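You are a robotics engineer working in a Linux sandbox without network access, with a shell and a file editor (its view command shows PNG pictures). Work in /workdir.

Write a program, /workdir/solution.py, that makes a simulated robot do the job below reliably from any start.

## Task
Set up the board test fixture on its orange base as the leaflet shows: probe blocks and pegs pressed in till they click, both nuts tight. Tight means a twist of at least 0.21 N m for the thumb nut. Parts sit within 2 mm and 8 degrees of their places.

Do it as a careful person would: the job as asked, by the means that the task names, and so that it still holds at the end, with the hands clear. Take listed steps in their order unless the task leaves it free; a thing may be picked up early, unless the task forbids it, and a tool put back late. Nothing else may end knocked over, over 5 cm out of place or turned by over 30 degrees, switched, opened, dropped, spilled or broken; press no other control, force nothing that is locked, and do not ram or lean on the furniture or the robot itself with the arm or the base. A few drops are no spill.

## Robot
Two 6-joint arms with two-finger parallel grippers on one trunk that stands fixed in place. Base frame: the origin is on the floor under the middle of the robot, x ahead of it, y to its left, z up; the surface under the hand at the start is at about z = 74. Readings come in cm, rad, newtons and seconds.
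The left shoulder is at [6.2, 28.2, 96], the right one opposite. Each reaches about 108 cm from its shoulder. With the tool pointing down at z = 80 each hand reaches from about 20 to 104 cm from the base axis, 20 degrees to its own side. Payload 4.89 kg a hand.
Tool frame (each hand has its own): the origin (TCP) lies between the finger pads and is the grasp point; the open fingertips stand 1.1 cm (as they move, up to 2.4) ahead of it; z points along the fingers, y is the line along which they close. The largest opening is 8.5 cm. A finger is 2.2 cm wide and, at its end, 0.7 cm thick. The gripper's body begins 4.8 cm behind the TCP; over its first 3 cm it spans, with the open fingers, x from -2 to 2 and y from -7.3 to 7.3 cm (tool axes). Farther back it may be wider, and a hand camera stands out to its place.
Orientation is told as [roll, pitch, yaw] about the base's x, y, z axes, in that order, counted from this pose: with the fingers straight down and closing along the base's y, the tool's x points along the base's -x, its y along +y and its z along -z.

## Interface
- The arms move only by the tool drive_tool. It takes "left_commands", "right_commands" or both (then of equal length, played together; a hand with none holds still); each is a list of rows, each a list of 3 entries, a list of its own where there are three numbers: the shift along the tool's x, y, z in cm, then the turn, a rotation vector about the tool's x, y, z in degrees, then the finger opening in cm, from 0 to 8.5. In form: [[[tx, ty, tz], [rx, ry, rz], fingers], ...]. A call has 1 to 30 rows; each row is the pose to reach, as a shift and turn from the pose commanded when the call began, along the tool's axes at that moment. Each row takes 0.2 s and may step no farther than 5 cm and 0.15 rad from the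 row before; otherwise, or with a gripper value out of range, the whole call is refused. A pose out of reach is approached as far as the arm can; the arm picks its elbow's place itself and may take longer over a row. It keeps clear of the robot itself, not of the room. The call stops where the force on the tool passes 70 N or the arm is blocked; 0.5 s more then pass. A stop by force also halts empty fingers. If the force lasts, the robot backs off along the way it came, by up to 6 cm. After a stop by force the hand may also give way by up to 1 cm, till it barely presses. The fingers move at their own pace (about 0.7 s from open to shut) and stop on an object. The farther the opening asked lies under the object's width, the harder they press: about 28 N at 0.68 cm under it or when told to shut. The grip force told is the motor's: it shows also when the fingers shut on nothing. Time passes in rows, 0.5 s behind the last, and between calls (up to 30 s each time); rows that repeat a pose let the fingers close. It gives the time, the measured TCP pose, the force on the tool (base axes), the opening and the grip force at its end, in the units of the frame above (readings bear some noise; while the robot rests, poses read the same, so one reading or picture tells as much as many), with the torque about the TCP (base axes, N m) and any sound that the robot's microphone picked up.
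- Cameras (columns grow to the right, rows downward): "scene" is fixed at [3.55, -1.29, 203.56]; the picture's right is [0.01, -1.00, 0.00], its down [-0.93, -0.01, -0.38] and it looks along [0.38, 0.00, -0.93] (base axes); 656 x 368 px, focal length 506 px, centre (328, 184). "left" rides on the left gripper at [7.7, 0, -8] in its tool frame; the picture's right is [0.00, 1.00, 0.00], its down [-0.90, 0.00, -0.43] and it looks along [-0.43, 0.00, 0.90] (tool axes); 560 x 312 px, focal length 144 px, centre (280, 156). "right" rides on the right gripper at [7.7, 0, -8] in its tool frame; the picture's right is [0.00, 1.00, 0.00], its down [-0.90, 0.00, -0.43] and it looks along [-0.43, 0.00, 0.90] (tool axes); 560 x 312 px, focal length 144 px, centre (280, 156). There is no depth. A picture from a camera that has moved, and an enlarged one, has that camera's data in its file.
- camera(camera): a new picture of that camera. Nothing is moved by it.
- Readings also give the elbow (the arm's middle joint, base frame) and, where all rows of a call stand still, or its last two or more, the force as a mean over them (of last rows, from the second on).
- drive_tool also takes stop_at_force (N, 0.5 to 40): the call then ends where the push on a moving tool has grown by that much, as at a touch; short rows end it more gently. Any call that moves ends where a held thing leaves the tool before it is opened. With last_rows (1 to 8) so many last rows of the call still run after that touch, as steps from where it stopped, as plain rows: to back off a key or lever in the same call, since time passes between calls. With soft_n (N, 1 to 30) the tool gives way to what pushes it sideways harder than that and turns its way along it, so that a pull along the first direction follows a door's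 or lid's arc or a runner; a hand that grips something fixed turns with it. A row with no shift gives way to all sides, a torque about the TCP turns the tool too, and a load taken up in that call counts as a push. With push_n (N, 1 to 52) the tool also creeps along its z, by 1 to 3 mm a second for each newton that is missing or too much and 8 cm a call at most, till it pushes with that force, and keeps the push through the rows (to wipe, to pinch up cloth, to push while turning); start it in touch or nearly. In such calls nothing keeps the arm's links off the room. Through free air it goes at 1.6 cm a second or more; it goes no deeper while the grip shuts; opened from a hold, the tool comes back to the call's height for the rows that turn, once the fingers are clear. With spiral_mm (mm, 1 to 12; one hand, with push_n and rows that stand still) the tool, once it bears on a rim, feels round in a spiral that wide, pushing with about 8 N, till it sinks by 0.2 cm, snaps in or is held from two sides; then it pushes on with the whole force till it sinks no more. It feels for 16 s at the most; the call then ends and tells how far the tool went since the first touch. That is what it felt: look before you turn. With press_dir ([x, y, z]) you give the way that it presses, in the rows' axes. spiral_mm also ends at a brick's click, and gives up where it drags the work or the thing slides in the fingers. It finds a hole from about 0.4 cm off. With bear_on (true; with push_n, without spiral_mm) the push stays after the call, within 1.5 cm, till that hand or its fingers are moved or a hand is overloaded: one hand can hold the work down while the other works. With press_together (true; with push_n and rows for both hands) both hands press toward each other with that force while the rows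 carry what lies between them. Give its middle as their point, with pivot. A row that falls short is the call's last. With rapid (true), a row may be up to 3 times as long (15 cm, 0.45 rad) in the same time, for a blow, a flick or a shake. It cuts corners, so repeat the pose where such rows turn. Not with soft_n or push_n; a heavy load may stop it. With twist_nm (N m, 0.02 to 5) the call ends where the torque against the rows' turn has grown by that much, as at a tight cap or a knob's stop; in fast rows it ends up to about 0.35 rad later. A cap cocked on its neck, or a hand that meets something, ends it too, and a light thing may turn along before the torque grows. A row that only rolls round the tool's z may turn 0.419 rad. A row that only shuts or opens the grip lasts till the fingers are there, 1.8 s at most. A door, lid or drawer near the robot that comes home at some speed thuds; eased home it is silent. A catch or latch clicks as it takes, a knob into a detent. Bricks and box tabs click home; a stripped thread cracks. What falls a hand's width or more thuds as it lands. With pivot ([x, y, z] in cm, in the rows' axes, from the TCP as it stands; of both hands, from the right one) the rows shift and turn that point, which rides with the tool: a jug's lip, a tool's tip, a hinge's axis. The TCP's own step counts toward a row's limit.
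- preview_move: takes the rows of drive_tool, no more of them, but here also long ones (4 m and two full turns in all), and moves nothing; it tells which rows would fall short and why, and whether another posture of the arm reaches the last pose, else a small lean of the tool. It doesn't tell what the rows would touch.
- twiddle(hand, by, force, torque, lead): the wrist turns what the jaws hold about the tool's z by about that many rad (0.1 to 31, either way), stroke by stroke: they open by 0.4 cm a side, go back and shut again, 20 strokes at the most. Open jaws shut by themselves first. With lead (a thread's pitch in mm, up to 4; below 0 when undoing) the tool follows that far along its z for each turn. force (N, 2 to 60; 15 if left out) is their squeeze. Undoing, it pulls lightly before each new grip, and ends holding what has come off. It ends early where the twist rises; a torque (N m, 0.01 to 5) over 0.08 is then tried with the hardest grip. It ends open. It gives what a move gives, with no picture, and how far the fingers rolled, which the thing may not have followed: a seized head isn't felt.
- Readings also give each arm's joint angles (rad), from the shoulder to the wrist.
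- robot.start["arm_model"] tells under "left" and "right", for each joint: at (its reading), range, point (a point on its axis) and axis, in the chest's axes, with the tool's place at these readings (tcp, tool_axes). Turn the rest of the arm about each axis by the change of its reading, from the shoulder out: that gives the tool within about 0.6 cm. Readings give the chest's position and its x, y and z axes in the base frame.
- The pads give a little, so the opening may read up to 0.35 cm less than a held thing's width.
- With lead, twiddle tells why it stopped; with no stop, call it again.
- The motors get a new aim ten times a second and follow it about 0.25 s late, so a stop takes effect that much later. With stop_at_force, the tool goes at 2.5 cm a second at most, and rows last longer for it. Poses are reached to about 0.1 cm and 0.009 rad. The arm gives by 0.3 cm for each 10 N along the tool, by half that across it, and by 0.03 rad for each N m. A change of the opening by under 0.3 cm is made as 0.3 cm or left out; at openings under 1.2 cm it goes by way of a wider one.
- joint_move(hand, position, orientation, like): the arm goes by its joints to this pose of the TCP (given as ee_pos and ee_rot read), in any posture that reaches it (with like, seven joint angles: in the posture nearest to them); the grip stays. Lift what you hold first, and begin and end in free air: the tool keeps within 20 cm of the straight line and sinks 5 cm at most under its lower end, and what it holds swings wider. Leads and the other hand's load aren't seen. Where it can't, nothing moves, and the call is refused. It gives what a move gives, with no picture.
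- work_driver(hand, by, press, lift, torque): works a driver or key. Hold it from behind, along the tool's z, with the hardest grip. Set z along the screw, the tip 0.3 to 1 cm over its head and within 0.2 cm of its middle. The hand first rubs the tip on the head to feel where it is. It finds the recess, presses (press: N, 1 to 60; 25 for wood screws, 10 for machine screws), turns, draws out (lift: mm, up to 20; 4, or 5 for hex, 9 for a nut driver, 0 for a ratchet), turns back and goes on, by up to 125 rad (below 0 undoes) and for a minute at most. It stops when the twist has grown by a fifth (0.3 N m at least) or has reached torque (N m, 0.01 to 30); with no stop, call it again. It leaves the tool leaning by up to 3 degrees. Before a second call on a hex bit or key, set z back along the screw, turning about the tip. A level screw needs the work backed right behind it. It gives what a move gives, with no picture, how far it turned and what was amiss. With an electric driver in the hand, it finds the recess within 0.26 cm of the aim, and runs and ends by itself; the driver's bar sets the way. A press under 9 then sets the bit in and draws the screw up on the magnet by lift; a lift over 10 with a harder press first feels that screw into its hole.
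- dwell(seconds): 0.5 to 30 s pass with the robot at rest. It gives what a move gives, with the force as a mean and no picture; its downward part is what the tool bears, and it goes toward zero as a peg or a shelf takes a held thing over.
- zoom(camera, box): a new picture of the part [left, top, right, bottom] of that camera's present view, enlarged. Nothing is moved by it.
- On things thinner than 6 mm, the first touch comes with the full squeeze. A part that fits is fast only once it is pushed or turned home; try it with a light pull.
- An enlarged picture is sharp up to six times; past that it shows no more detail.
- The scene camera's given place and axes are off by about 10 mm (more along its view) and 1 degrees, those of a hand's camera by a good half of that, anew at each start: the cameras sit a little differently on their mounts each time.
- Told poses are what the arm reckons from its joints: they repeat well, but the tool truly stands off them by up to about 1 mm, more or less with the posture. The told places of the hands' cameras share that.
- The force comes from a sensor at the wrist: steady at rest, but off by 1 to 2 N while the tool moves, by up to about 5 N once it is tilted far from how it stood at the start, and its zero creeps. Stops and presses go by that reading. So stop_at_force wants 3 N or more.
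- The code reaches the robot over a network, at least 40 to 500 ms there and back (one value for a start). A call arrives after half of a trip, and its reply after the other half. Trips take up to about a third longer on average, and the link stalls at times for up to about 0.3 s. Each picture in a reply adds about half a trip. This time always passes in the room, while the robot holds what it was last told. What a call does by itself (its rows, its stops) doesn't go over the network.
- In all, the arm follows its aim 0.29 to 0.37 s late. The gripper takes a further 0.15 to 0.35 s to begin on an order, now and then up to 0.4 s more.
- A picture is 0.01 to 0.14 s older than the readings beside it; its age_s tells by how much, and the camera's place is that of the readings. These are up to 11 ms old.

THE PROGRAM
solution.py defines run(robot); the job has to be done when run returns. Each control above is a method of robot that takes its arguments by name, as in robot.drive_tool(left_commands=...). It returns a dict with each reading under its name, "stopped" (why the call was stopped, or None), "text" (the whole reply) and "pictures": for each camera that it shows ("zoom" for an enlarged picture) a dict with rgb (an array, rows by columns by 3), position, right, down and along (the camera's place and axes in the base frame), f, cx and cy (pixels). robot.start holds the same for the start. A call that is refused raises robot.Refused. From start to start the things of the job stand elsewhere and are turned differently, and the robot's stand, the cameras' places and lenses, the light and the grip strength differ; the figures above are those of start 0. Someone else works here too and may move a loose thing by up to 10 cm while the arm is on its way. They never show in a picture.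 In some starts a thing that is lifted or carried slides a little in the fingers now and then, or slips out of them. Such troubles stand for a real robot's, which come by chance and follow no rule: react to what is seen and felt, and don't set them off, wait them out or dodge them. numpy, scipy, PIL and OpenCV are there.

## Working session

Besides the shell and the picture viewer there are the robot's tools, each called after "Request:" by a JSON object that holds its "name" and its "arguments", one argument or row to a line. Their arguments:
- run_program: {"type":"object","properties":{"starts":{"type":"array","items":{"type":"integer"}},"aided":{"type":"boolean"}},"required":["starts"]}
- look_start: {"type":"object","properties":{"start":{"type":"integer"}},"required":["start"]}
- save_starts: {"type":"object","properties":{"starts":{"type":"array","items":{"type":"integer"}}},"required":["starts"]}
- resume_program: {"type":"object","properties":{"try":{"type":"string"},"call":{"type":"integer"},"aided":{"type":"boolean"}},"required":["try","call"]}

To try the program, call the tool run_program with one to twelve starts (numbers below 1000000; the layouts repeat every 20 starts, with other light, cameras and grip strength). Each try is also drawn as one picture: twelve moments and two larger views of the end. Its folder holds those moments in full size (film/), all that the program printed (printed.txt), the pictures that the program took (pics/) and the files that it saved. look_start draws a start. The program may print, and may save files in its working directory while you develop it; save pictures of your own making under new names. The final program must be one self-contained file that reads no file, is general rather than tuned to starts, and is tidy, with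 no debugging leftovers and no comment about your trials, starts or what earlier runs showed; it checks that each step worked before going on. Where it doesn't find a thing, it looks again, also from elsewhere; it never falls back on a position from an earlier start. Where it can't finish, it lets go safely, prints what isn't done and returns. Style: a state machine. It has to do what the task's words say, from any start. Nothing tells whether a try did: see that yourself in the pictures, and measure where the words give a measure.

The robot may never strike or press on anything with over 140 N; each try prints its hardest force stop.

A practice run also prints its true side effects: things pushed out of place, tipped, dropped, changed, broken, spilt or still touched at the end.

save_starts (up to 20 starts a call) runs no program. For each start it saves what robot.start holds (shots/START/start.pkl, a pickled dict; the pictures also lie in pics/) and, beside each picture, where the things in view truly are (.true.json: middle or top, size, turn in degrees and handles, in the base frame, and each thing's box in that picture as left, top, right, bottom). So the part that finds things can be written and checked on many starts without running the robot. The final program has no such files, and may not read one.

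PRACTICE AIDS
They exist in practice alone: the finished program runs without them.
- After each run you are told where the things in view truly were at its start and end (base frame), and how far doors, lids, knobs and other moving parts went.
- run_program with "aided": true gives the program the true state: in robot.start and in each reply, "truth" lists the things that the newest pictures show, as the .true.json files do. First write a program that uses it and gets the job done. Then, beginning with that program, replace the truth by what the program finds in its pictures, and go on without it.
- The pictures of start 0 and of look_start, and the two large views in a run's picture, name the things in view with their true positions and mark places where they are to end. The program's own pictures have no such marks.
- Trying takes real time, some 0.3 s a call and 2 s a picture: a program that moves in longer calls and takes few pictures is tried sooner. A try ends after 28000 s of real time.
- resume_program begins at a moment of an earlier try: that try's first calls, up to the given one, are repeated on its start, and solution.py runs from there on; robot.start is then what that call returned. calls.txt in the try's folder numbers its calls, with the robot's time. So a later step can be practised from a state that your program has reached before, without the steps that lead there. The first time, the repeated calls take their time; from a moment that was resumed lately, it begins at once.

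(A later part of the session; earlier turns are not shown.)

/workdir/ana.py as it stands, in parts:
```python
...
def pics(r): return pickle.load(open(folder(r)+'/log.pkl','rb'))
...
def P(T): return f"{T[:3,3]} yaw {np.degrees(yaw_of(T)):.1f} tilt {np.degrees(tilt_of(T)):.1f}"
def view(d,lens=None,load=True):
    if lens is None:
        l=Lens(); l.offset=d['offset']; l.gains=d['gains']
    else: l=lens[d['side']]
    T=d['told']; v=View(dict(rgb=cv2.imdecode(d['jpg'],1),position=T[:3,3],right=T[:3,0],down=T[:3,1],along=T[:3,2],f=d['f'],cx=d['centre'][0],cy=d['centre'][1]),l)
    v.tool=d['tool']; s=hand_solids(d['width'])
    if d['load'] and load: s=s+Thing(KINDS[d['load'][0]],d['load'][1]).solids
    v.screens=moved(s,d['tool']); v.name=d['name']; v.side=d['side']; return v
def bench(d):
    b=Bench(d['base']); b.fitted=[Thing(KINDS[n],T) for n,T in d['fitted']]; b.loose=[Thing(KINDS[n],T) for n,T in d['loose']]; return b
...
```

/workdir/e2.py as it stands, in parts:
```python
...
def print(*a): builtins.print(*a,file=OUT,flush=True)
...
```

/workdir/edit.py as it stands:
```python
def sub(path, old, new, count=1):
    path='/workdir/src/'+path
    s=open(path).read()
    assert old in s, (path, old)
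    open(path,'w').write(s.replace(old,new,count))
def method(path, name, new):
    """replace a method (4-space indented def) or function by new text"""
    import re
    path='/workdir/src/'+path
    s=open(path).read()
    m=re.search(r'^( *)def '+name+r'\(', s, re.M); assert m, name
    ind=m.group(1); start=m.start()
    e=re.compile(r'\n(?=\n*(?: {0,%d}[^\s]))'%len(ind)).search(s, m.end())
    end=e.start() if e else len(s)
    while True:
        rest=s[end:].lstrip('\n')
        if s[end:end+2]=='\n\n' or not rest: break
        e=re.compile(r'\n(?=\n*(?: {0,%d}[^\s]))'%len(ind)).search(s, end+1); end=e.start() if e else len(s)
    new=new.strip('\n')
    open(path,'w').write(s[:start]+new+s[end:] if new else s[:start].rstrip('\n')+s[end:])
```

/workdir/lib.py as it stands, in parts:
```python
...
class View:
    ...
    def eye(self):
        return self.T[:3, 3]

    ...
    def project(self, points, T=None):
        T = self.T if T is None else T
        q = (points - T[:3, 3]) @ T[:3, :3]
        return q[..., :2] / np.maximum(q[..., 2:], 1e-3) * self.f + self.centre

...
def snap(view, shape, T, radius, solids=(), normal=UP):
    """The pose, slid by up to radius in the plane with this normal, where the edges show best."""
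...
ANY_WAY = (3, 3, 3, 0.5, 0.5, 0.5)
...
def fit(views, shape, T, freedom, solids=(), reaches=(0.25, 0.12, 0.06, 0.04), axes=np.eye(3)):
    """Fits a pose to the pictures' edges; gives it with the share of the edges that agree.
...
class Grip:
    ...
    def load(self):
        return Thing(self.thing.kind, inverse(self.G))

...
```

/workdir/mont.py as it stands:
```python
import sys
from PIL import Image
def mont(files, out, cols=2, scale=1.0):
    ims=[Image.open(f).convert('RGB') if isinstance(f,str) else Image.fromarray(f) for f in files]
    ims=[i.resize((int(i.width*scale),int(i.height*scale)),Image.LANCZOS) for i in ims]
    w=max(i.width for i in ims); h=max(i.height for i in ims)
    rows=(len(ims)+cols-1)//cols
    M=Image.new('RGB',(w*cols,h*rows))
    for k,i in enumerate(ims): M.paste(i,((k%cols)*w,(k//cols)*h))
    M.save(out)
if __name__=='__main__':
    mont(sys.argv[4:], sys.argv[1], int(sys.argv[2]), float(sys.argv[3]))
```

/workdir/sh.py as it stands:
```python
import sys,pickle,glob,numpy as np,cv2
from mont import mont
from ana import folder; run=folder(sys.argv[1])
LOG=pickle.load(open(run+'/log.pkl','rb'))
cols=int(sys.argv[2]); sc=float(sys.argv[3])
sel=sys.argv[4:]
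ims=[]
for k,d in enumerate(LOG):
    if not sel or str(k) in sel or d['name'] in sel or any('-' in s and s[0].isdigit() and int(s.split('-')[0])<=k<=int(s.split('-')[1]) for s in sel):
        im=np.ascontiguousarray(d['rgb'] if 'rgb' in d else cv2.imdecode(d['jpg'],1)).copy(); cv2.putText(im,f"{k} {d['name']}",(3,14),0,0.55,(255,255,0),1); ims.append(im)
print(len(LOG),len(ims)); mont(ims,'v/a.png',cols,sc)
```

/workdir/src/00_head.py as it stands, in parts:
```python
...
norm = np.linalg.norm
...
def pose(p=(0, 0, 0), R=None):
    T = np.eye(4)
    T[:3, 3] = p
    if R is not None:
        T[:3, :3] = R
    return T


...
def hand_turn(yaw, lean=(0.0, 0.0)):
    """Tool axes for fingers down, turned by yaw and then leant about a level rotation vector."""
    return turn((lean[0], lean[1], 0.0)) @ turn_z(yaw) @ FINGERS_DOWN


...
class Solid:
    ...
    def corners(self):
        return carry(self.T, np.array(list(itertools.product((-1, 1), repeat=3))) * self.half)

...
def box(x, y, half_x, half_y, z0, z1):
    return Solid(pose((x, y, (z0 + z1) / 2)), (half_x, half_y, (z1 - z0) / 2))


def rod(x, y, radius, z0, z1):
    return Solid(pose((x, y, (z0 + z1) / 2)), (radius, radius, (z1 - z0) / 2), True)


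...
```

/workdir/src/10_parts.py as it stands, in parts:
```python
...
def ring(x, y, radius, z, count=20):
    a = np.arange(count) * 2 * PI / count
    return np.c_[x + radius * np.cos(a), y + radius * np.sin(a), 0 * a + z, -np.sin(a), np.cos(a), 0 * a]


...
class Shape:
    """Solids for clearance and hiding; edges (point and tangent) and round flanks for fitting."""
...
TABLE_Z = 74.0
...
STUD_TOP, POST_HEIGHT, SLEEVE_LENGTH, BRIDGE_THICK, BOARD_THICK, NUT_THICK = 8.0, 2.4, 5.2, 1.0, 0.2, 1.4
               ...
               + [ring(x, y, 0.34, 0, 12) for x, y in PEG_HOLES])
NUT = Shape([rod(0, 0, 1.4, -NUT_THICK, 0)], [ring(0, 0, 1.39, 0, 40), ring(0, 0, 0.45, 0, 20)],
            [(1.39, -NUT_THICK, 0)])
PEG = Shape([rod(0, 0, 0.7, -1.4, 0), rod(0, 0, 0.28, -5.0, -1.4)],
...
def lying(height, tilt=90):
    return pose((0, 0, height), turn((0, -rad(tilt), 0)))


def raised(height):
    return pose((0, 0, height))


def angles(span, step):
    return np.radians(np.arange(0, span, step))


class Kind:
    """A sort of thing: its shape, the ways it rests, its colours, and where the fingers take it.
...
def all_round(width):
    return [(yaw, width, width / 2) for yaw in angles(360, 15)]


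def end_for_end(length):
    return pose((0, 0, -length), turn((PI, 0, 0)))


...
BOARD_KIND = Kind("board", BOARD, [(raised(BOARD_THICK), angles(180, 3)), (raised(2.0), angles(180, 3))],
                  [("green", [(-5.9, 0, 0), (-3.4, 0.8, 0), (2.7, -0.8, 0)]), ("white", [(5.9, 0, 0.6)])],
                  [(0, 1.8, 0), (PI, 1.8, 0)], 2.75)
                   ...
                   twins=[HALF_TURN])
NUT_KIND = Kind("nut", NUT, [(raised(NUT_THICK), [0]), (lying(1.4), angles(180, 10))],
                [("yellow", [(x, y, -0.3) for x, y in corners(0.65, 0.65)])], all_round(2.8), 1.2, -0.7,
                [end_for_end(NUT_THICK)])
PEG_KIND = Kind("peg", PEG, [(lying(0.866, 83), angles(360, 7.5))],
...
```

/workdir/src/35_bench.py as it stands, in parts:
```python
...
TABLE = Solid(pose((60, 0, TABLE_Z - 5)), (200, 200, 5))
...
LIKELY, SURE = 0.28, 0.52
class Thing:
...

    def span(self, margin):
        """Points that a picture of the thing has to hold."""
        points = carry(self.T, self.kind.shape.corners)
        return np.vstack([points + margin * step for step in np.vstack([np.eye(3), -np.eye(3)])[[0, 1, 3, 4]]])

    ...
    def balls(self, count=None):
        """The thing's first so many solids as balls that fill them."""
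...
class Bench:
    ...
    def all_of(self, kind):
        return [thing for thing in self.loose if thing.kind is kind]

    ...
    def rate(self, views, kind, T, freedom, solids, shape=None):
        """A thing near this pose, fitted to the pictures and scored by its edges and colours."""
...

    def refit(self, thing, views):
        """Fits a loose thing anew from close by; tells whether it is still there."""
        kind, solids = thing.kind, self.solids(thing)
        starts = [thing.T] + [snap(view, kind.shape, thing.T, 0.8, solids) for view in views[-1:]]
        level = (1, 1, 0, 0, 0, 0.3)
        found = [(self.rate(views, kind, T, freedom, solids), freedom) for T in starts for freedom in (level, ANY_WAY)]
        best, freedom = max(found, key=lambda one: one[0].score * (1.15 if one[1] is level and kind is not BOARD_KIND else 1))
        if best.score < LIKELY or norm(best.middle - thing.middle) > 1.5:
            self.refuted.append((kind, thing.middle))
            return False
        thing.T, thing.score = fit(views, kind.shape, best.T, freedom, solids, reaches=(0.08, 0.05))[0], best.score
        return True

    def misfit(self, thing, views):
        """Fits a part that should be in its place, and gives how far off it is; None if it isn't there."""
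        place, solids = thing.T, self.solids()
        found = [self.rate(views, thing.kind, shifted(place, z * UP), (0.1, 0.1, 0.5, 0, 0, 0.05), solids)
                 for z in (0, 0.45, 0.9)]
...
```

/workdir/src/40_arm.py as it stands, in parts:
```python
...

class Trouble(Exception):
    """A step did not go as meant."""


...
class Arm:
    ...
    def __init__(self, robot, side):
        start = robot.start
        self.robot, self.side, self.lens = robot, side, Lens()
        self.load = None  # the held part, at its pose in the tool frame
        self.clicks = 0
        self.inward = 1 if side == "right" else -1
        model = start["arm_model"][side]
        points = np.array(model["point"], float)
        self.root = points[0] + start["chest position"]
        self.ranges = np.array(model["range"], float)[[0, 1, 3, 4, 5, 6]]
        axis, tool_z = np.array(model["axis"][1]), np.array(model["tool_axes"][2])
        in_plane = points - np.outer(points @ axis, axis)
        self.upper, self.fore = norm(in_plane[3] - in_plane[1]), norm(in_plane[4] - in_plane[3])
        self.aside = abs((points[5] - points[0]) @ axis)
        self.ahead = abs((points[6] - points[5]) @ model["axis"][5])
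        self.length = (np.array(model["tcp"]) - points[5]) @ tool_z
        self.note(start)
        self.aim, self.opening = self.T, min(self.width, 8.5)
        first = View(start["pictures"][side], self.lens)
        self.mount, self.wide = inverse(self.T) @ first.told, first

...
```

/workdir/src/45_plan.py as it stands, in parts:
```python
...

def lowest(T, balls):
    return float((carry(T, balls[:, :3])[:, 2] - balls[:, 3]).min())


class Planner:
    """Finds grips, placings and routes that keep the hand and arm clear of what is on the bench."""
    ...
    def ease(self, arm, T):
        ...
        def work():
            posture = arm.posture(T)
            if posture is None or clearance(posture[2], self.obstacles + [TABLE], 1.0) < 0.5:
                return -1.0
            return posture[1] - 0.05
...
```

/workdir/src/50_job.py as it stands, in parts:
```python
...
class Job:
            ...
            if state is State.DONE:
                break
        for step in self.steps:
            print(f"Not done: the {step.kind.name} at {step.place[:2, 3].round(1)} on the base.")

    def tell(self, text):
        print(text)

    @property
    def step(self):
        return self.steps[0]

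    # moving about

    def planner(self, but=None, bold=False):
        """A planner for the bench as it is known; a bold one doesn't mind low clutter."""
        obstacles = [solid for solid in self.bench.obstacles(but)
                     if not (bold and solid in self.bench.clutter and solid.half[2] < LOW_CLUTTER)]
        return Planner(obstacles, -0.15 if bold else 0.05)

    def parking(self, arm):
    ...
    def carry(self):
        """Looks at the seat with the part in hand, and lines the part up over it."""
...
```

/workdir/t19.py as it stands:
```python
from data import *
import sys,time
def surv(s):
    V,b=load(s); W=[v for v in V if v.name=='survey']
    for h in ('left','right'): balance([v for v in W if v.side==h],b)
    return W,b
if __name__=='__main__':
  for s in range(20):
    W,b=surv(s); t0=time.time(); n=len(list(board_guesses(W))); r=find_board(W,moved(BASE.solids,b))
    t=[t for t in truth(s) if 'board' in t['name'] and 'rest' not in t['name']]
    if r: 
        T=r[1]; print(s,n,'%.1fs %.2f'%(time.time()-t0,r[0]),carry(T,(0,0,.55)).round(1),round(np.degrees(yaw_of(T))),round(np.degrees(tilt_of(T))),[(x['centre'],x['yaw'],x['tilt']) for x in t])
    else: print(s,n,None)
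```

```bash
cd /workdir && cat t20.py; echo ----; cat t27.py; echo ----; cat data.py; grep -n -A12 'take_stock' runs/020_start2/log.txt | grep -E 'peg|take_stock' | head -30; grep -h twiddle runs/020_start{4,6,11,2}/log.txt | sed -E "s/.*'by'/by/; s/'lead': 1.0, //; s/F=\[[^]]*\]//; s/the twist at the wrist rose to the torque asked for/TW/" | cut -c1-170 | head -70
```

```text
from t19 import *
import lib
COUNTS={**{k:1 for k in BLOCK_KINDS.values()},POST_KIND:4,BOARD_KIND:1,SLEEVE_KIND:2,BRIDGE_KIND:1,NUT_KIND:2,PEG_KIND:4}
def plan_image(B,W,txt=''):
    ch=B.chart; col,_=ch.mosaic(W,74.0,[]); im=np.clip(col*120,0,255).astype(np.uint8).copy()
    def poly(s,c): 
        P=s.corners(); cv2.polylines(im,[cv2.convexHull(ch.cells(P)[:,::-1].astype(np.int32))],True,c,1)
    for s in B.solids(): poly(s,(255,0,255))
    for s in B.clutter: poly(s,(255,255,0))
    for p in B.free_spots: cv2.circle(im,tuple(int(x) for x in ch.cells(p)[::-1]),1,(0,255,0),-1)
    im=im[::-1,::-1].copy(); cv2.putText(im,txt,(3,22),0,0.8,(255,255,0),2); return im
if __name__=='__main__':
  ims=[]
  for s in map(int,sys.argv[1:]):
    W,b=surv(s); B=Bench(b); t0=time.time()
    rej={}
    acc=B.accept
    def accept(c,counts):
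        acc(c,counts)
        for t in c:
            if not any(o.kind is t.kind and norm(o.middle-t.middle)<1.5 for o in B.loose): rej[t.kind.name]=max(rej.get(t.kind.name,0),t.score)
    B.accept=accept
    B.take_stock(W,COUNTS); dt=time.time()-t0
    tr=truth(s)
    out=[]
    for k in [TRAY_KIND,PLATE_KIND]+list(COUNTS):
        T=B.all_of(k); C=[np.array(t['centre']) for t in tr if k.name.split()[-1] in t['name'] and k.name.split()[0] in t['name']]
        miss=sum(not any(norm((t.middle-c)[:2])<0.5 for t in T) for c in C)
        out.append(k.name[:3]+' '+','.join('%02d'%(100*t.score) for t in T)+'/%02d'%(100*rej.get(k.name,0))+('!MISS' if miss or len(T)<COUNTS.get(k,1) else ''))
    print(s,'%.0fs'%dt,' '.join(out),flush=True)
    ims.append(plan_image(B,W,str(s))); pickle.dump(dict(base=B.base,loose=[(t.kind.name,t.T,t.score) for t in B.loose],clutter=[(c.T,c.half) for c in B.clutter],free=B.free_spots),open(f'data/b{s}.pkl','wb'))
  mont(ims,'v/a.png' if int(sys.argv[1])>=10 else 'v/b.png',5,0.46)
----
from t25 import *
def why(B,th,n=4):
    obs=[(t.kind.name,s) for t in B.loose if t is not th for s in t.solids]+[('base%d'%i,s.moved(B.base)) for i,s in enumerate(BASE.solids)]+[('clut%.0f'%c.half[2],c) for c in B.clutter if any(c is o for o in B.obstacles(th))]
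    R=[]
    for g in grips(th):
        own=hand_balls(g.width+.8); b=carry_balls(g.tool,own); d=[((s.distance(b[:,:3])-b[:,3]),n) for n,s in obs]
        dd,nm=min(d,key=lambda x:x[0].min()); R.append((round(dd.min(),2),nm,round(np.degrees(g.tilt)),g.width,own[dd.argmin()].round(1),round(lowest(g.tool,own)-74,2)))
    for r in sorted(R,key=lambda r:-r[0])[:n]: print('  ',r)
if __name__=='__main__':
  B=bench(7); why(B,B.all_of(BOARD_KIND)[0]); print([ (c.T[:3,3],c.half) for c in B.clutter], B.all_of(BOARD_KIND)[0].T[:3,3])
  for s,i in ((1,3),(7,3)):
    B=bench(s); th=B.all_of(PEG_KIND)[i]; B.loose=[t for t in B.loose if t.kind in (TRAY_KIND,PLATE_KIND,PEG_KIND)]; print(s,th.middle); why(B,th,6)
----
import pickle,json,numpy as np,cv2
from lib import *
from mont import mont
np.set_printoptions(precision=2,suppress=True,linewidth=170)
def mk(d,lens):
    T=d['told']; v=View(dict(rgb=d['rgb'],position=T[:3,3],right=T[:3,0],down=T[:3,1],along=T[:3,2],f=d['f'],cx=d['centre'][0],cy=d['centre'][1]),lens[d['side']])
    v.tool=d['tool']; v.screens=moved(hand_solids(d['width']),d['tool']); v.name=d['name']; v.side=d['side']; return v
def load(s):
    LOG,off,base=pickle.load(open(f'data/s{s}.pkl','rb'))
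    lens={k:Lens() for k in off}
    for k in off: lens[k].offset=off[k]
    return [mk(d,lens) for d in LOG],base
def truth(s): return json.load(open(f'shots/{s}/pics/000_scene.true.json'))['things']
def draw(v,items=(),sc=1,txt=None):
    im=cv2.resize(np.ascontiguousarray(v.rgb),None,fx=sc,fy=sc,interpolation=cv2.INTER_CUBIC)
    for sh,T in items:
        P,_=v.outline(sh,T)
        for u in v.project(P): cv2.circle(im,(int(u[0]*sc),int(u[1]*sc)),0 if sc<2 else 1,(255,0,255),-1)
    cv2.putText(im,txt or getattr(v,'name',''),(3,12),0,0.45,(255,255,0),1)
    return im
51:    take_stock: 
61-        peg [66.12 25.85 74.87] yaw 35.5 tilt 83.0 0.74
63-        peg [41.4  10.33 74.87] yaw 113.8 tilt 83.0 0.72
588:    take_stock: 
591-        peg [70.27  8.9  74.87] yaw -43.3 tilt 83.0 0.75
592-        peg [41.37 10.35 74.87] yaw 113.7 tilt 83.0 0.72
593-        peg [66.09 25.87 74.87] yaw 34.9 tilt 83.0 0.69
594-        peg [ 41.71 -12.12  74.87] yaw -1.3 tilt 83.0 0.31
595-== choose [peg 14] t=1057 cpu=40 call=383
596-    plan: True left peg at [68.12 27.3  74.56] tilt 45 w 1.4 open 2.6 cost 0.39 final True [64.45 -2.77 84.8 ]
597-== locate [peg 14] t=1057 cpu=41 call=383
702:    take_stock: 
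705-        peg [41.38 10.36 74.87] yaw 113.9 tilt 83.0 0.71
706-        peg [33.51  4.53 74.87] yaw -0.3 tilt 83.0 0.69
707-== choose [peg 16] t=1185 cpu=51 call=457
708-    plan: True right peg at [36.    4.52 74.56] tilt 30 w 1.4 open 2.6 cost 0.43 final True [56.47 -2.01 84.8 ]
709-== locate [peg 16] t=1185 cpu=52 call=457
713-    refit: True peg [33.54  4.55 74.87] yaw -0.0 tilt 83.0 score 0.66
714-    plan: True right peg at [36.03  4.55 74.56] tilt 30 w 1.4 open 2.6 cost 0.37 final True [56.47 -2.01 84.8 ]
742:    take_stock: 
745-        peg [41.38 10.35 74.87] yaw 113.7 tilt 83.0 0.72
746-        peg [33.56  4.5  74.87] yaw 0.3 tilt 83.0 0.65
747-== choose [peg 16] t=1223 cpu=60 call=483
748-    plan: True right peg at [36.04  4.52 74.56] tilt 30 w 1.4 open 2.6 cost 0.46 final True [56.47 -2.04 84.8 ]
749-== locate [peg 16] t=1223 cpu=60 call=483
753-    refit: True peg [33.55  4.58 74.87] yaw -0.4 tilt 83.0 score 0.66
754-    plan: True right peg at [36.03  4.57 74.56] tilt 30 w 1.4 open 2.6 cost 0.37 final True [56.47 -2.04 84.8 ]
782:    take_stock: 
785-        peg [41.36 10.36 74.87] yaw 113.6 tilt 83.0 0.71
786-        peg [41.63  0.13 74.87] yaw 3.9 tilt 83.0 0.29
by: 12.0, 'torque': 0.3, 'force': 15} t=545 r p=[68.65  7.25 86.48]  Mz=0.02 w=4.16 g=0 fingers rolled: 12.008|strokes: 5
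by: 12.0, 'torque': 0.3, 'force': 15} t=592 r p=[68.68  7.19 86.25]  Mz=0.02 w=4.16 g=0 fingers rolled: 12.008|strokes: 5
by: 12.0, 'torque': 0.3, 'force': 15} t=639 r p=[68.64  7.16 86.01]  Mz=0.02 w=4.16 g=0 fingers rolled: 12.008|strokes: 5
by: 5.0, 'torque': 0.3, 'force': 60} t=679 r p=[68.64  7.23 85.99]  Mz=0.01 w=4.16 g=0 fingers rolled: 4.992|strokes: 5
by: 5.0, 'torque': 0.3, 'force': 60} t=737 r p=[68.64  7.2  85.79]  Mz=0.02 w=4.23 g=0 fingers rolled: 4.73|strokes: 7|stopped: TW
by: 1.5, 'torque': 0.3, 'force': 60} t=758 r p=[68.67  7.22 86.01]  Mz=0.02 w=4.16 g=0 fingers rolled: 0.942|strokes: 2|stopped: TW
by: 12.0, 'torque': 0.3, 'force': 15} t=826 r p=[ 68.71 -11.21  86.67]  Mz=0.03 w=4.16 g=0 fingers rolled: 12.008|strokes: 5
by: 12.0, 'torque': 0.3, 'force': 15} t=874 r p=[ 68.71 -11.19  86.48]  Mz=0.03 w=4.16 g=0 fingers rolled: 12.008|strokes: 5
by: 12.0, 'torque': 0.3, 'force': 15} t=922 r p=[ 68.7  -11.23  86.32]  Mz=0.02 w=4.16 g=0 fingers rolled: 12.008|strokes: 5
by: 5.0, 'torque': 0.3, 'force': 60} t=971 r p=[ 68.67 -11.19  86.25]  Mz=0.02 w=4.21 g=0 fingers rolled: 4.992|strokes: 6
by: 5.0, 'torque': 0.3, 'force': 60} t=994 r p=[ 68.68 -11.32  86.28]  Mz=0.01 w=4.16 g=0 fingers rolled: 0.942|strokes: 2|stopped: TW
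by: 1.5, 'torque': 0.3, 'force': 60} t=1014 r p=[ 68.73 -11.19  86.23]  Mz=0.02 w=4.21 g=0 fingers rolled: 1.501|strokes: 3
by: 5.0, 'torque': 0.3, 'force': 60} t=1063 r p=[ 68.68 -11.21  86.2 ]  Mz=0.03 w=4.21 g=0 fingers rolled: 4.992|strokes: 5
by: 5.0, 'torque': 0.24, 'force': 60} t=1080 r p=[ 68.67 -11.2   86.18]  Mz=0.02 w=4.16 g=0 fingers rolled: 0.349|strokes: 2|stopped: TW
by: 1.5, 'torque': 0.24, 'force': 60} t=1098 r p=[ 68.68 -11.18  86.18]  Mz=0.02 w=4.16 g=0 fingers rolled: 0.349|strokes: 2|stopped: TW
by: 12.0, 'torque': 0.3, 'force': 15} t=615 r p=[68.53  2.36 86.69]  Mz=0.00 w=4.16 g=0 fingers rolled: 12.008|strokes: 5
by: 12.0, 'torque': 0.3, 'force': 15} t=668 r p=[68.51  2.34 86.51]  Mz=0.02 w=4.16 g=0 fingers rolled: 12.008|strokes: 5
by: 12.0, 'torque': 0.3, 'force': 15} t=723 r p=[68.5   2.31 86.32]  Mz=0.00 w=4.16 g=0 fingers rolled: 12.008|strokes: 5
by: 5.0, 'torque': 0.3, 'force': 60} t=752 r p=[68.42  2.34 86.33]  Mz=0.00 w=4.16 g=0 fingers rolled: 1.815|strokes: 3|stopped: TW
by: 1.5, 'torque': 0.3, 'force': 60} t=778 r p=[68.45  2.37 86.4 ]  Mz=0.00 w=4.16 g=0 fingers rolled: 0.0|strokes: 2|stopped: TW
by: 12.0, 'torque': 0.3, 'force': 15} t=861 r p=[ 68.72 -16.1   86.47]  Mz=0.00 w=4.12 g=0 fingers rolled: 12.008|strokes: 5
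by: 12.0, 'torque': 0.3, 'force': 15} t=916 r p=[ 68.69 -16.07  86.33]  Mz=0.01 w=4.16 g=0 fingers rolled: 12.008|strokes: 5
by: 12.0, 'torque': 0.3, 'force': 15} t=970 r p=[ 68.68 -16.08  86.2 ]  Mz=0.01 w=4.16 g=0 fingers rolled: 12.008|strokes: 5
by: 5.0, 'torque': 0.3, 'force': 60} t=1000 r p=[ 68.68 -16.06  86.14]  Mz=0.00 w=4.16 g=0 fingers rolled: 1.833|strokes: 3|stopped: TW
by: 1.5, 'torque': 0.3, 'force': 60} t=1020 r p=[ 68.67 -16.13  86.16]  Mz=0.01 w=4.16 g=0 fingers rolled: 0.349|strokes: 2|stopped: TW
by: 12.0, 'torque': 0.3, 'force': 15} t=532 l p=[53.7  17.22 86.72]  Mz=-0.01 w=4.12 g=0 fingers rolled: 12.008|strokes: 5
by: 12.0, 'torque': 0.3, 'force': 15} t=584 l p=[53.72 17.18 86.56]  Mz=0.00 w=4.12 g=0 fingers rolled: 12.008|strokes: 5
by: 12.0, 'torque': 0.3, 'force': 15} t=639 l p=[53.71 17.23 86.41]  Mz=-0.01 w=4.12 g=0 fingers rolled: 12.008|strokes: 5
by: 5.0, 'torque': 0.3, 'force': 60} t=674 l p=[53.74 17.25 86.34]  Mz=-0.01 w=4.16 g=0 fingers rolled: 4.992|strokes: 4
by: 5.0, 'torque': 0.3, 'force': 60} t=690 l p=[53.65 17.14 86.37]  Mz=-0.01 w=4.16 g=0 fingers rolled: 0.017|strokes: 2|stopped: TW
by: 1.5, 'torque': 0.3, 'force': 60} t=705 l p=[53.65 17.22 86.4 ]  Mz=-0.01 w=4.16 g=0 fingers rolled: 0.0|strokes: 2|stopped: TW
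by: 12.0, 'torque': 0.3, 'force': 15} t=783 l p=[53.65 -1.15 86.58]  Mz=-0.01 w=4.20 g=0 fingers rolled: 12.008|strokes: 5
by: 12.0, 'torque': 0.3, 'force': 15} t=836 l p=[53.63 -1.18 86.38]  Mz=0.01 w=4.12 g=0 fingers rolled: 12.008|strokes: 5
by: 12.0, 'torque': 0.3, 'force': 15} t=888 l p=[53.62 -1.23 86.27]  Mz=0.01 w=4.12 g=0 fingers rolled: 12.008|strokes: 5
by: 5.0, 'torque': 0.3, 'force': 60} t=917 l p=[53.63 -1.19 86.26]  Mz=-0.01 w=4.16 g=0 fingers rolled: 1.92|strokes: 3|stopped: TW
by: 1.5, 'torque': 0.3, 'force': 60} t=935 l p=[53.62 -1.17 86.27]  Mz=0.00 w=4.16 g=0 fingers rolled: 0.017|strokes: 2|stopped: TW
by: 12.0, 'torque': 0.3, 'force': 15} t=541 r p=[69.67 -4.84 86.43]  Mz=0.01 w=4.16 g=0 fingers rolled: 12.008|strokes: 6
by: 12.0, 'torque': 0.3, 'force': 15} t=594 r p=[69.64 -4.88 86.3 ]  Mz=0.01 w=4.16 g=0 fingers rolled: 12.008|strokes: 6
by: 12.0, 'torque': 0.3, 'force': 15} t=649 r p=[69.57 -4.91 86.06]  Mz=0.00 w=4.16 g=0 fingers rolled: 12.008|strokes: 6
by: 5.0, 'torque': 0.3, 'force': 60} t=680 r p=[69.61 -4.9  86.09]  Mz=0.01 w=4.16 g=0 fingers rolled: 1.833|strokes: 4|stopped: TW
by: 1.5, 'torque': 0.3, 'force': 60} t=696 r p=[69.41 -4.86 86.11]  Mz=0.00 w=4.16 g=0 fingers rolled: 0.017|strokes: 2|stopped: TW
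by: 12.0, 'torque': 0.3, 'force': 15} t=775 r p=[51.41 -3.08 86.61]  Mz=0.01 w=4.16 g=0 fingers rolled: 12.008|strokes: 6
by: 12.0, 'torque': 0.3, 'force': 15} t=831 r p=[51.35 -3.12 86.48]  Mz=0.02 w=4.16 g=0 fingers rolled: 12.008|strokes: 6
by: 12.0, 'torque': 0.3, 'force': 15} t=887 r p=[51.33 -3.08 86.27]  Mz=0.00 w=4.16 g=0 fingers rolled: 12.008|strokes: 6
by: 5.0, 'torque': 0.3, 'force': 60} t=919 r p=[51.35 -3.1  86.26]  Mz=0.00 w=4.16 g=0 fingers rolled: 1.78|strokes: 4|stopped: TW
by: 1.5, 'torque': 0.3, 'force': 60} t=940 r p=[51.35 -3.02 86.29]  Mz=0.01 w=4.20 g=0 fingers rolled: 1.501|strokes: 3
by: 5.0, 'torque': 0.3, 'force': 60} t=988 r p=[51.39 -3.08 86.26]  Mz=0.02 w=4.20 g=0 fingers rolled: 4.992|strokes: 6
by: 5.0, 'torque': 0.3, 'force': 60} t=1009 r p=[51.2  -3.19 86.28]  Mz=0.02 w=4.16 g=0 fingers rolled: 0.489|strokes: 2|stopped: TW
by: 1.5, 'torque': 0.3, 'force': 60} t=1028 r p=[51.25 -3.09 86.27]  Mz=0.02 w=4.16 g=0 fingers rolled: 0.96|strokes: 2|stopped: TW
```

```bash
cd /workdir && python - <<'E'
import pickle,numpy as np,collections
sc=collections.defaultdict(list)
for s in range(20):
    b=pickle.load(open(f'data/b{s}.pkl','rb'))
    for n,T,x in b['loose']: sc[n.split()[-1]].append((round(x,2),s))
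for n,v in sc.items(): print(n,sorted(v)[:6])
E
grep -nE '^(==|!!)|refit|misfit|pic|plan' runs/020_start3/log.txt | sed -n '/nut 13/,$p' | head -64 | cut -c1-150 | grep -v 'pic [0-9]* left' | head -50
```

```text
tray [(0.79, 15), (0.81, 2), (0.81, 4), (0.82, 1), (0.82, 16), (0.82, 19)]
bridge [(0.67, 17), (0.78, 6), (0.82, 7), (0.87, 1), (0.87, 8), (0.88, 2)]
plate [(0.54, 12), (0.55, 19), (0.56, 7), (0.56, 17), (0.57, 0), (0.59, 9)]
board [(0.77, 13), (0.78, 17), (0.78, 19), (0.81, 10), (0.82, 11), (0.83, 1)]
nut [(0.65, 6), (0.78, 8), (0.8, 8), (0.81, 14), (0.82, 1), (0.82, 7)]
sleeve [(0.53, 19), (0.67, 16), (0.68, 7), (0.7, 17), (0.72, 1), (0.72, 17)]
block [(0.68, 4), (0.69, 4), (0.69, 14), (0.7, 9), (0.7, 9), (0.7, 16)]
peg [(0.49, 7), (0.6, 1), (0.61, 5), (0.61, 6), (0.62, 1), (0.63, 6)]
post [(0.55, 2), (0.56, 3), (0.57, 2), (0.59, 4), (0.59, 9), (0.6, 14)]
510:== choose [nut 13] t=762 cpu=30 call=328
511:    plan: True left nut at [ 38.11 -32.89  74.7 ] tilt 0 w 2.8 open 4.0 cost 0.45 final True [52.74 -6.03 85.4 ]
512:== locate [nut 13] t=762 cpu=30 call=328
516:    refit: True nut [ 38.1  -32.86  75.4 ] yaw 1.1 tilt 0.0 score 0.76
517:    plan: True left nut at [ 38.1  -32.86  74.7 ] tilt 0 w 2.8 open 4.0 cost 0.07 final True [52.74 -6.03 85.4 ]
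520:    refit: True nut [ 38.08 -32.9   75.4 ] yaw 2.6 tilt 0.0 score 0.68
521:== pick [nut 13] t=774 cpu=31 call=333
527:== carry [nut 13] t=781 cpu=31 call=338
529:!! carry: the left arm was stopped: stopped in row 5 (left hand): the held thing left the tool; the commanded pose is now the measured one
530:== recover [nut 13] t=782 cpu=31 call=339
534:== survey [nut 13] t=786 cpu=31 call=342
538:      #346 pic 82 right
541:      #349 pic 84 right
544:      #352 pic 86 right
547:      #355 pic 88 right
550:      #358 pic 90 right
553:      #361 pic 92 right
563:== choose [nut 13] t=801 cpu=39 call=361
564:    plan: True left nut at [ 40.33 -36.59  74.7 ] tilt 0 w 2.8 open 4.0 cost 0.30 final True [52.82 -6.02 85.4 ]
565:== locate [nut 13] t=801 cpu=39 call=361
569:    refit: True nut [ 40.26 -36.53  75.4 ] yaw 9.3 tilt 0.0 score 0.64
570:    plan: True left nut at [ 40.26 -36.53  74.7 ] tilt 0 w 2.8 open 4.0 cost 0.06 final True [52.82 -6.02 85.4 ]
573:    refit: True nut [ 40.27 -36.64  75.05] yaw 16.7 tilt 1.8 score 0.59
574:== pick [nut 13] t=818 cpu=40 call=366
583:== carry [nut 13] t=828 cpu=40 call=374
588:== seat [nut 13] t=833 cpu=40 call=377
593:== tighten [nut 13] t=839 cpu=40 call=381
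616:== check [nut 13] t=1128 cpu=40 call=403
618:    misfit: 0.3568737165443721 nut [52.78 -6.05 84.45] yaw 177.9 tilt 0.0 score 0.59
621:    misfit: 0.4267312388625664 nut [52.81 -6.05 84.38] yaw 177.9 tilt 0.0 score 0.65
622:!! The nut isn't home yet.
623:== tighten [nut 13] t=1130 cpu=41 call=406
650:== check [nut 13] t=1403 cpu=41 call=432
652:    misfit: 0.34364205589947905 nut [52.79 -6.12 84.48] yaw 177.9 tilt 0.0 score 0.61
655:    misfit: 0.3314852058608332 nut [52.78 -6.13 84.49] yaw 178.0 tilt 0.0 score 0.65
656:!! The nut isn't home yet.
657:== tighten [nut 13] t=1405 cpu=41 call=435
681:== check [nut 13] t=1672 cpu=41 call=458
683:    misfit: 0.3723450901156178 nut [52.74 -6.08 84.44] yaw 177.9 tilt 0.0 score 0.61
686:    misfit: 0.3615211095437731 nut [52.74 -6.07 84.45] yaw 178.0 tilt 0.0 score 0.62
687:!! The nut isn't home yet.
688:== tighten [nut 13] t=1674 cpu=42 call=461
712:== check [nut 13] t=1943 cpu=42 call=484
714:    misfit: 0.4030209361509131 nut [52.75 -6.14 84.43] yaw 177.9 tilt 0.0 score 0.60
717:    misfit: 0.36403726296558847 nut [52.73 -6.14 84.47] yaw 177.9 tilt 0.0 score 0.64
```

```bash
cd /workdir && python - <<'E'
from ana import *
L=pics('20_3')
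for k,d in enumerate(L):
    if d['step']=='nut' and k<104: print(k,d['n'],d['name'],end='; ')
E
python sh.py 20_3 3 0.6 73 74 79 80 93 94 96 97 98
```

```text
75 293 locate; 76 295 locate; 77 304 carry; 78 328 check; 79 331 locate; 80 333 locate; 81 345 survey; 82 346 survey; 83 348 survey; 84 349 survey; 85 351 survey; 86 352 survey; 87 354 survey; 88 355 survey; 89 357 survey; 90 358 survey; 91 360 survey; 92 361 survey; 93 364 locate; 94 366 locate; 95 376 carry; 96 404 check; 97 406 check; 98 433 check; 99 435 check; 100 459 check; 101 461 check; 102 485 check; 103 487 check; 110 9
```

View /workdir/v/a.png

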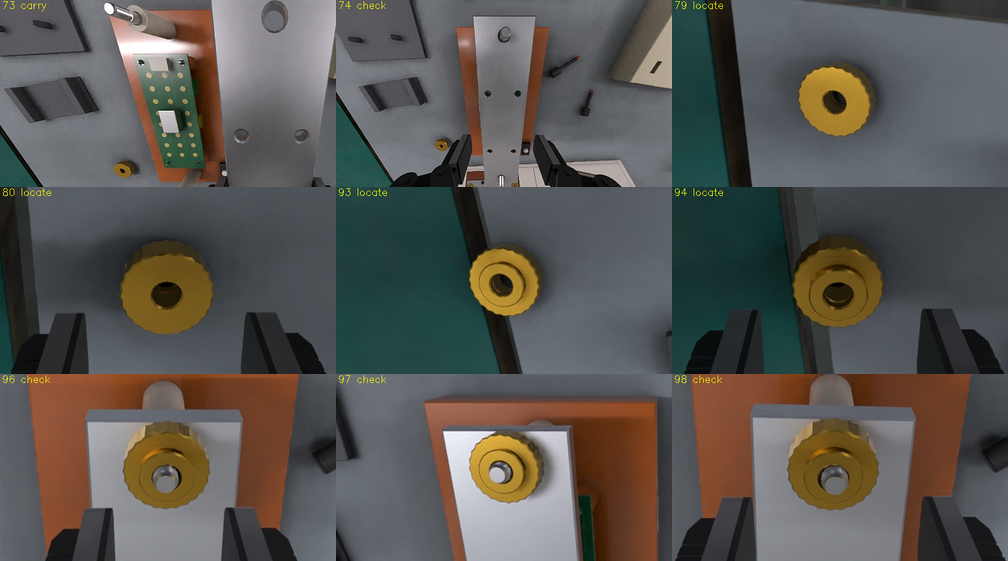

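```bash
cd /workdir
python - <<'E'
from edit import *
# keep-outs
sub('40_arm.py',"""        self.inward = 1 if side == "right" else -1
""","""        self.inward = 1 if side == "right" else -1
        self.parking = pose((38, -50 * self.inward, 104), hand_turn(0))
        self.keep_out = [TRUNK, box(13, 51 * self.inward, 33, 30, 84, 160)]  # the second holds the other arm, parked
""")
sub('40_arm.py',"class Trouble(Exception):","TRUNK = box(-9, 0, 20, 60, 0, 130)\n\n\nclass Trouble(Exception):")
sub('45_plan.py',"self.obstacles + [TABLE], 1.0)","self.obstacles + arm.keep_out + [TABLE], 1.0)")
method('50_job.py','parking','')
import re
s=open('src/50_job.py').read()
s=re.sub(r'self\.parking\((\w+)\)',r'\1.parking',s)
open('src/50_job.py','w').write(s)
# nut
sub('10_parts.py',"""NUT = Shape([rod(0, 0, 1.4, -NUT_THICK, 0)], [ring(0, 0, 1.39, 0, 40), ring(0, 0, 0.45, 0, 20)],
            [(1.39, -NUT_THICK, 0)])""","""NUT = Shape([rod(0, 0, 1.4, -1.0, 0), rod(0, 0, 0.9, -NUT_THICK, -1.0)],
            [ring(0, 0, 1.39, z, 40) for z in (0, -1.0)] + [ring(0, 0, 0.45, z, 20) for z in (0, -NUT_THICK)]
            + [ring(0, 0, 0.89, -NUT_THICK, 32)], [(1.39, -1.0, 0)])""")
sub('10_parts.py',"""NUT_KIND = Kind("nut", NUT, [(raised(NUT_THICK), [0]), (lying(1.4), angles(180, 10))],
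                [("yellow", [(x, y, -0.3) for x, y in corners(0.65, 0.65)])], all_round(2.8), 1.2, -0.7,
                [end_for_end(NUT_THICK)])""","""NUT_KIND = Kind("nut", NUT, [(raised(NUT_THICK), [0]), (lying(1.4), angles(360, 10)), (end_for_end(0), [0])],
                [("yellow", [(x, y, -0.5) for x, y in corners(0.65, 0.65)])],
                [(yaw, 2.8, 0.8) for yaw in angles(360, 15)], 1.2, -0.2)""")
method('35_bench.py','refit','''
    def refit(self, thing, views):
        """Fits a loose thing anew from close by; tells whether it is still there."""
        kind, solids = thing.kind, self.solids(thing)
        starts = [thing.T] + [thing.T @ end_for_end(NUT_THICK)] * (kind is NUT_KIND)
        starts += [snap(views[-1], kind.shape, T, 0.8, solids) for T in starts]
        freedoms = {(1, 1, 0, 0, 0, 0.3): 1.0 if kind is BOARD_KIND else 1.2}
        if len(views) > 1 or kind is BOARD_KIND:
            freedoms[ANY_WAY] = 1.0
        found = [(self.rate(views, kind, T, freedom, solids), freedom) for T in starts for freedom in freedoms]
        best, freedom = max(found, key=lambda one: one[0].score * freedoms[one[1]] * (one[0].bottom > TABLE_Z - 0.3))
        if best.score < LIKELY or norm(best.middle - thing.middle) > 1.5:
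            self.refuted.append((kind, thing.middle))
            return False
        thing.T, thing.score = fit(views, kind.shape, best.T, freedom, solids, reaches=(0.08, 0.05))[0], best.score
        return True
''')
sub('35_bench.py',"""    def span(self, margin):""","""    @property
    def bottom(self):
        return lowest(np.eye(4), self.balls())

    def span(self, margin):""")
method('45_plan.py','lowest','')
open('src/00_head.py','a').write('''

def lowest(T, balls):
    return float((carry(T, balls[:, :3])[:, 2] - balls[:, 3]).min())
''')
E
tail -12 src/00_head.py; python build.py dev.py; cat > t40.py <<'E'
from ana import *
for run,sets in (('20_3',([75],[75,76],[79],[79,80],[93],[93,94])),('20_4',None),('20_6',None),('20_11',None),('20_2',None)):
    L=pics(run)
    if sets is None:
        ks=[k for k,d in enumerate(L) if d['step']=='nut' and d['name']=='locate']
        sets=[x for k in ks[::2] for x in ([k],[k,k+1])]
    for ks in sets:
        d=L[ks[0]]; B=bench(d); V=[view(L[k]) for k in ks]
        th=min(B.all_of(NUT_KIND),key=lambda t:norm(V[0].project(t.middle)-V[0].size/2))
        sol=B.solids(th); o=[]
        for T in (th.T, th.T@end_for_end(1.4)):
            r=max([B.rate(V,NUT_KIND,S,(1,1,0,0,0,.3),sol) for S in (T,snap(V[-1],NUT,T,0.8,sol))],key=lambda t:t.score); o.append(f"{r.score:.2f}")
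        B.refit(th,V); print(run,ks,o,P(th.T))
E
python t40.py
```

```text
        if norm(middle - np.clip(middle, low, high)) - solid.reach < least:
            least = min(least, float((solid.distance(centres) - radii).min()))
    return least


def carry_balls(T, balls):
    return np.c_[carry(T, balls[:, :3]), balls[:, 3]]



def lowest(T, balls):
    return float((carry(T, balls[:, :3])[:, 2] - balls[:, 3]).min())
20_3 [75] ['0.69', '0.45'] [ 71.68 -19.66  75.4 ] yaw 14.1 tilt 0.0
20_3 [75, 76] ['0.63', '0.27'] [ 71.65 -19.65  75.4 ] yaw 12.6 tilt 0.0
20_3 [79] ['0.71', '0.46'] [ 38.11 -32.86  75.4 ] yaw 5.1 tilt 0.0
20_3 [79, 80] ['0.68', '0.31'] [ 38.09 -32.89  75.4 ] yaw -4.6 tilt 0.0
20_3 [93] ['0.60', '0.70'] [ 40.3  -36.67  74.  ] yaw -5.9 tilt 180.0
20_3 [93, 94] ['0.40', '0.67'] [ 40.31 -36.64  74.  ] yaw -6.7 tilt 180.0
20_4 [76] ['0.76', '0.36'] [ 53.08 -15.24  75.4 ] yaw -7.9 tilt 0.0
20_4 [76, 77] ['0.64', '0.26'] [ 53.08 -15.22  75.4 ] yaw -5.6 tilt 0.0
20_4 [80] ['0.74', '0.39'] [ 63.87 -33.1   75.4 ] yaw 9.7 tilt 0.0
20_4 [80, 81] ['0.69', '0.30'] [ 63.85 -33.1   75.4 ] yaw 15.1 tilt 0.0
20_6 [75] ['0.73', '0.32'] [ 47.64 -10.53  75.4 ] yaw 7.4 tilt 0.0
20_6 [75, 76] ['0.52', '0.29'] [ 47.62 -10.61  75.4 ] yaw 7.9 tilt 0.0
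20_6 [80] ['0.48', '0.33'] [ 81.91 -35.74  75.4 ] yaw 3.8 tilt 0.0
20_6 [80, 81] ['0.68', '0.27'] [ 81.92 -35.73  75.4 ] yaw -9.6 tilt 0.0
20_11 [76] ['0.65', '0.48'] [66.43 -0.97 75.4 ] yaw 9.7 tilt 0.0
20_11 [76, 77] ['0.69', '0.28'] [66.45 -0.95 75.4 ] yaw 0.9 tilt 0.0
20_11 [81] ['0.67', '0.43'] [ 73.95 -16.51  75.4 ] yaw 17.1 tilt 0.0
20_11 [81, 82] ['0.68', '0.31'] [ 73.93 -16.53  75.4 ] yaw -3.7 tilt 0.0
20_2 [76] ['0.72', '0.47'] [37.77 -6.71 75.4 ] yaw -2.7 tilt 0.0
20_2 [76, 77] ['0.69', '0.25'] [37.8  -6.68 75.4 ] yaw 11.4 tilt 0.0
20_2 [80] ['0.75', '0.46'] [ 37.87 -15.38  75.4 ] yaw -14.6 tilt 0.0
20_2 [80, 81] ['0.67', '0.26'] [ 37.86 -15.37  75.4 ] yaw -8.1 tilt 0.0
```

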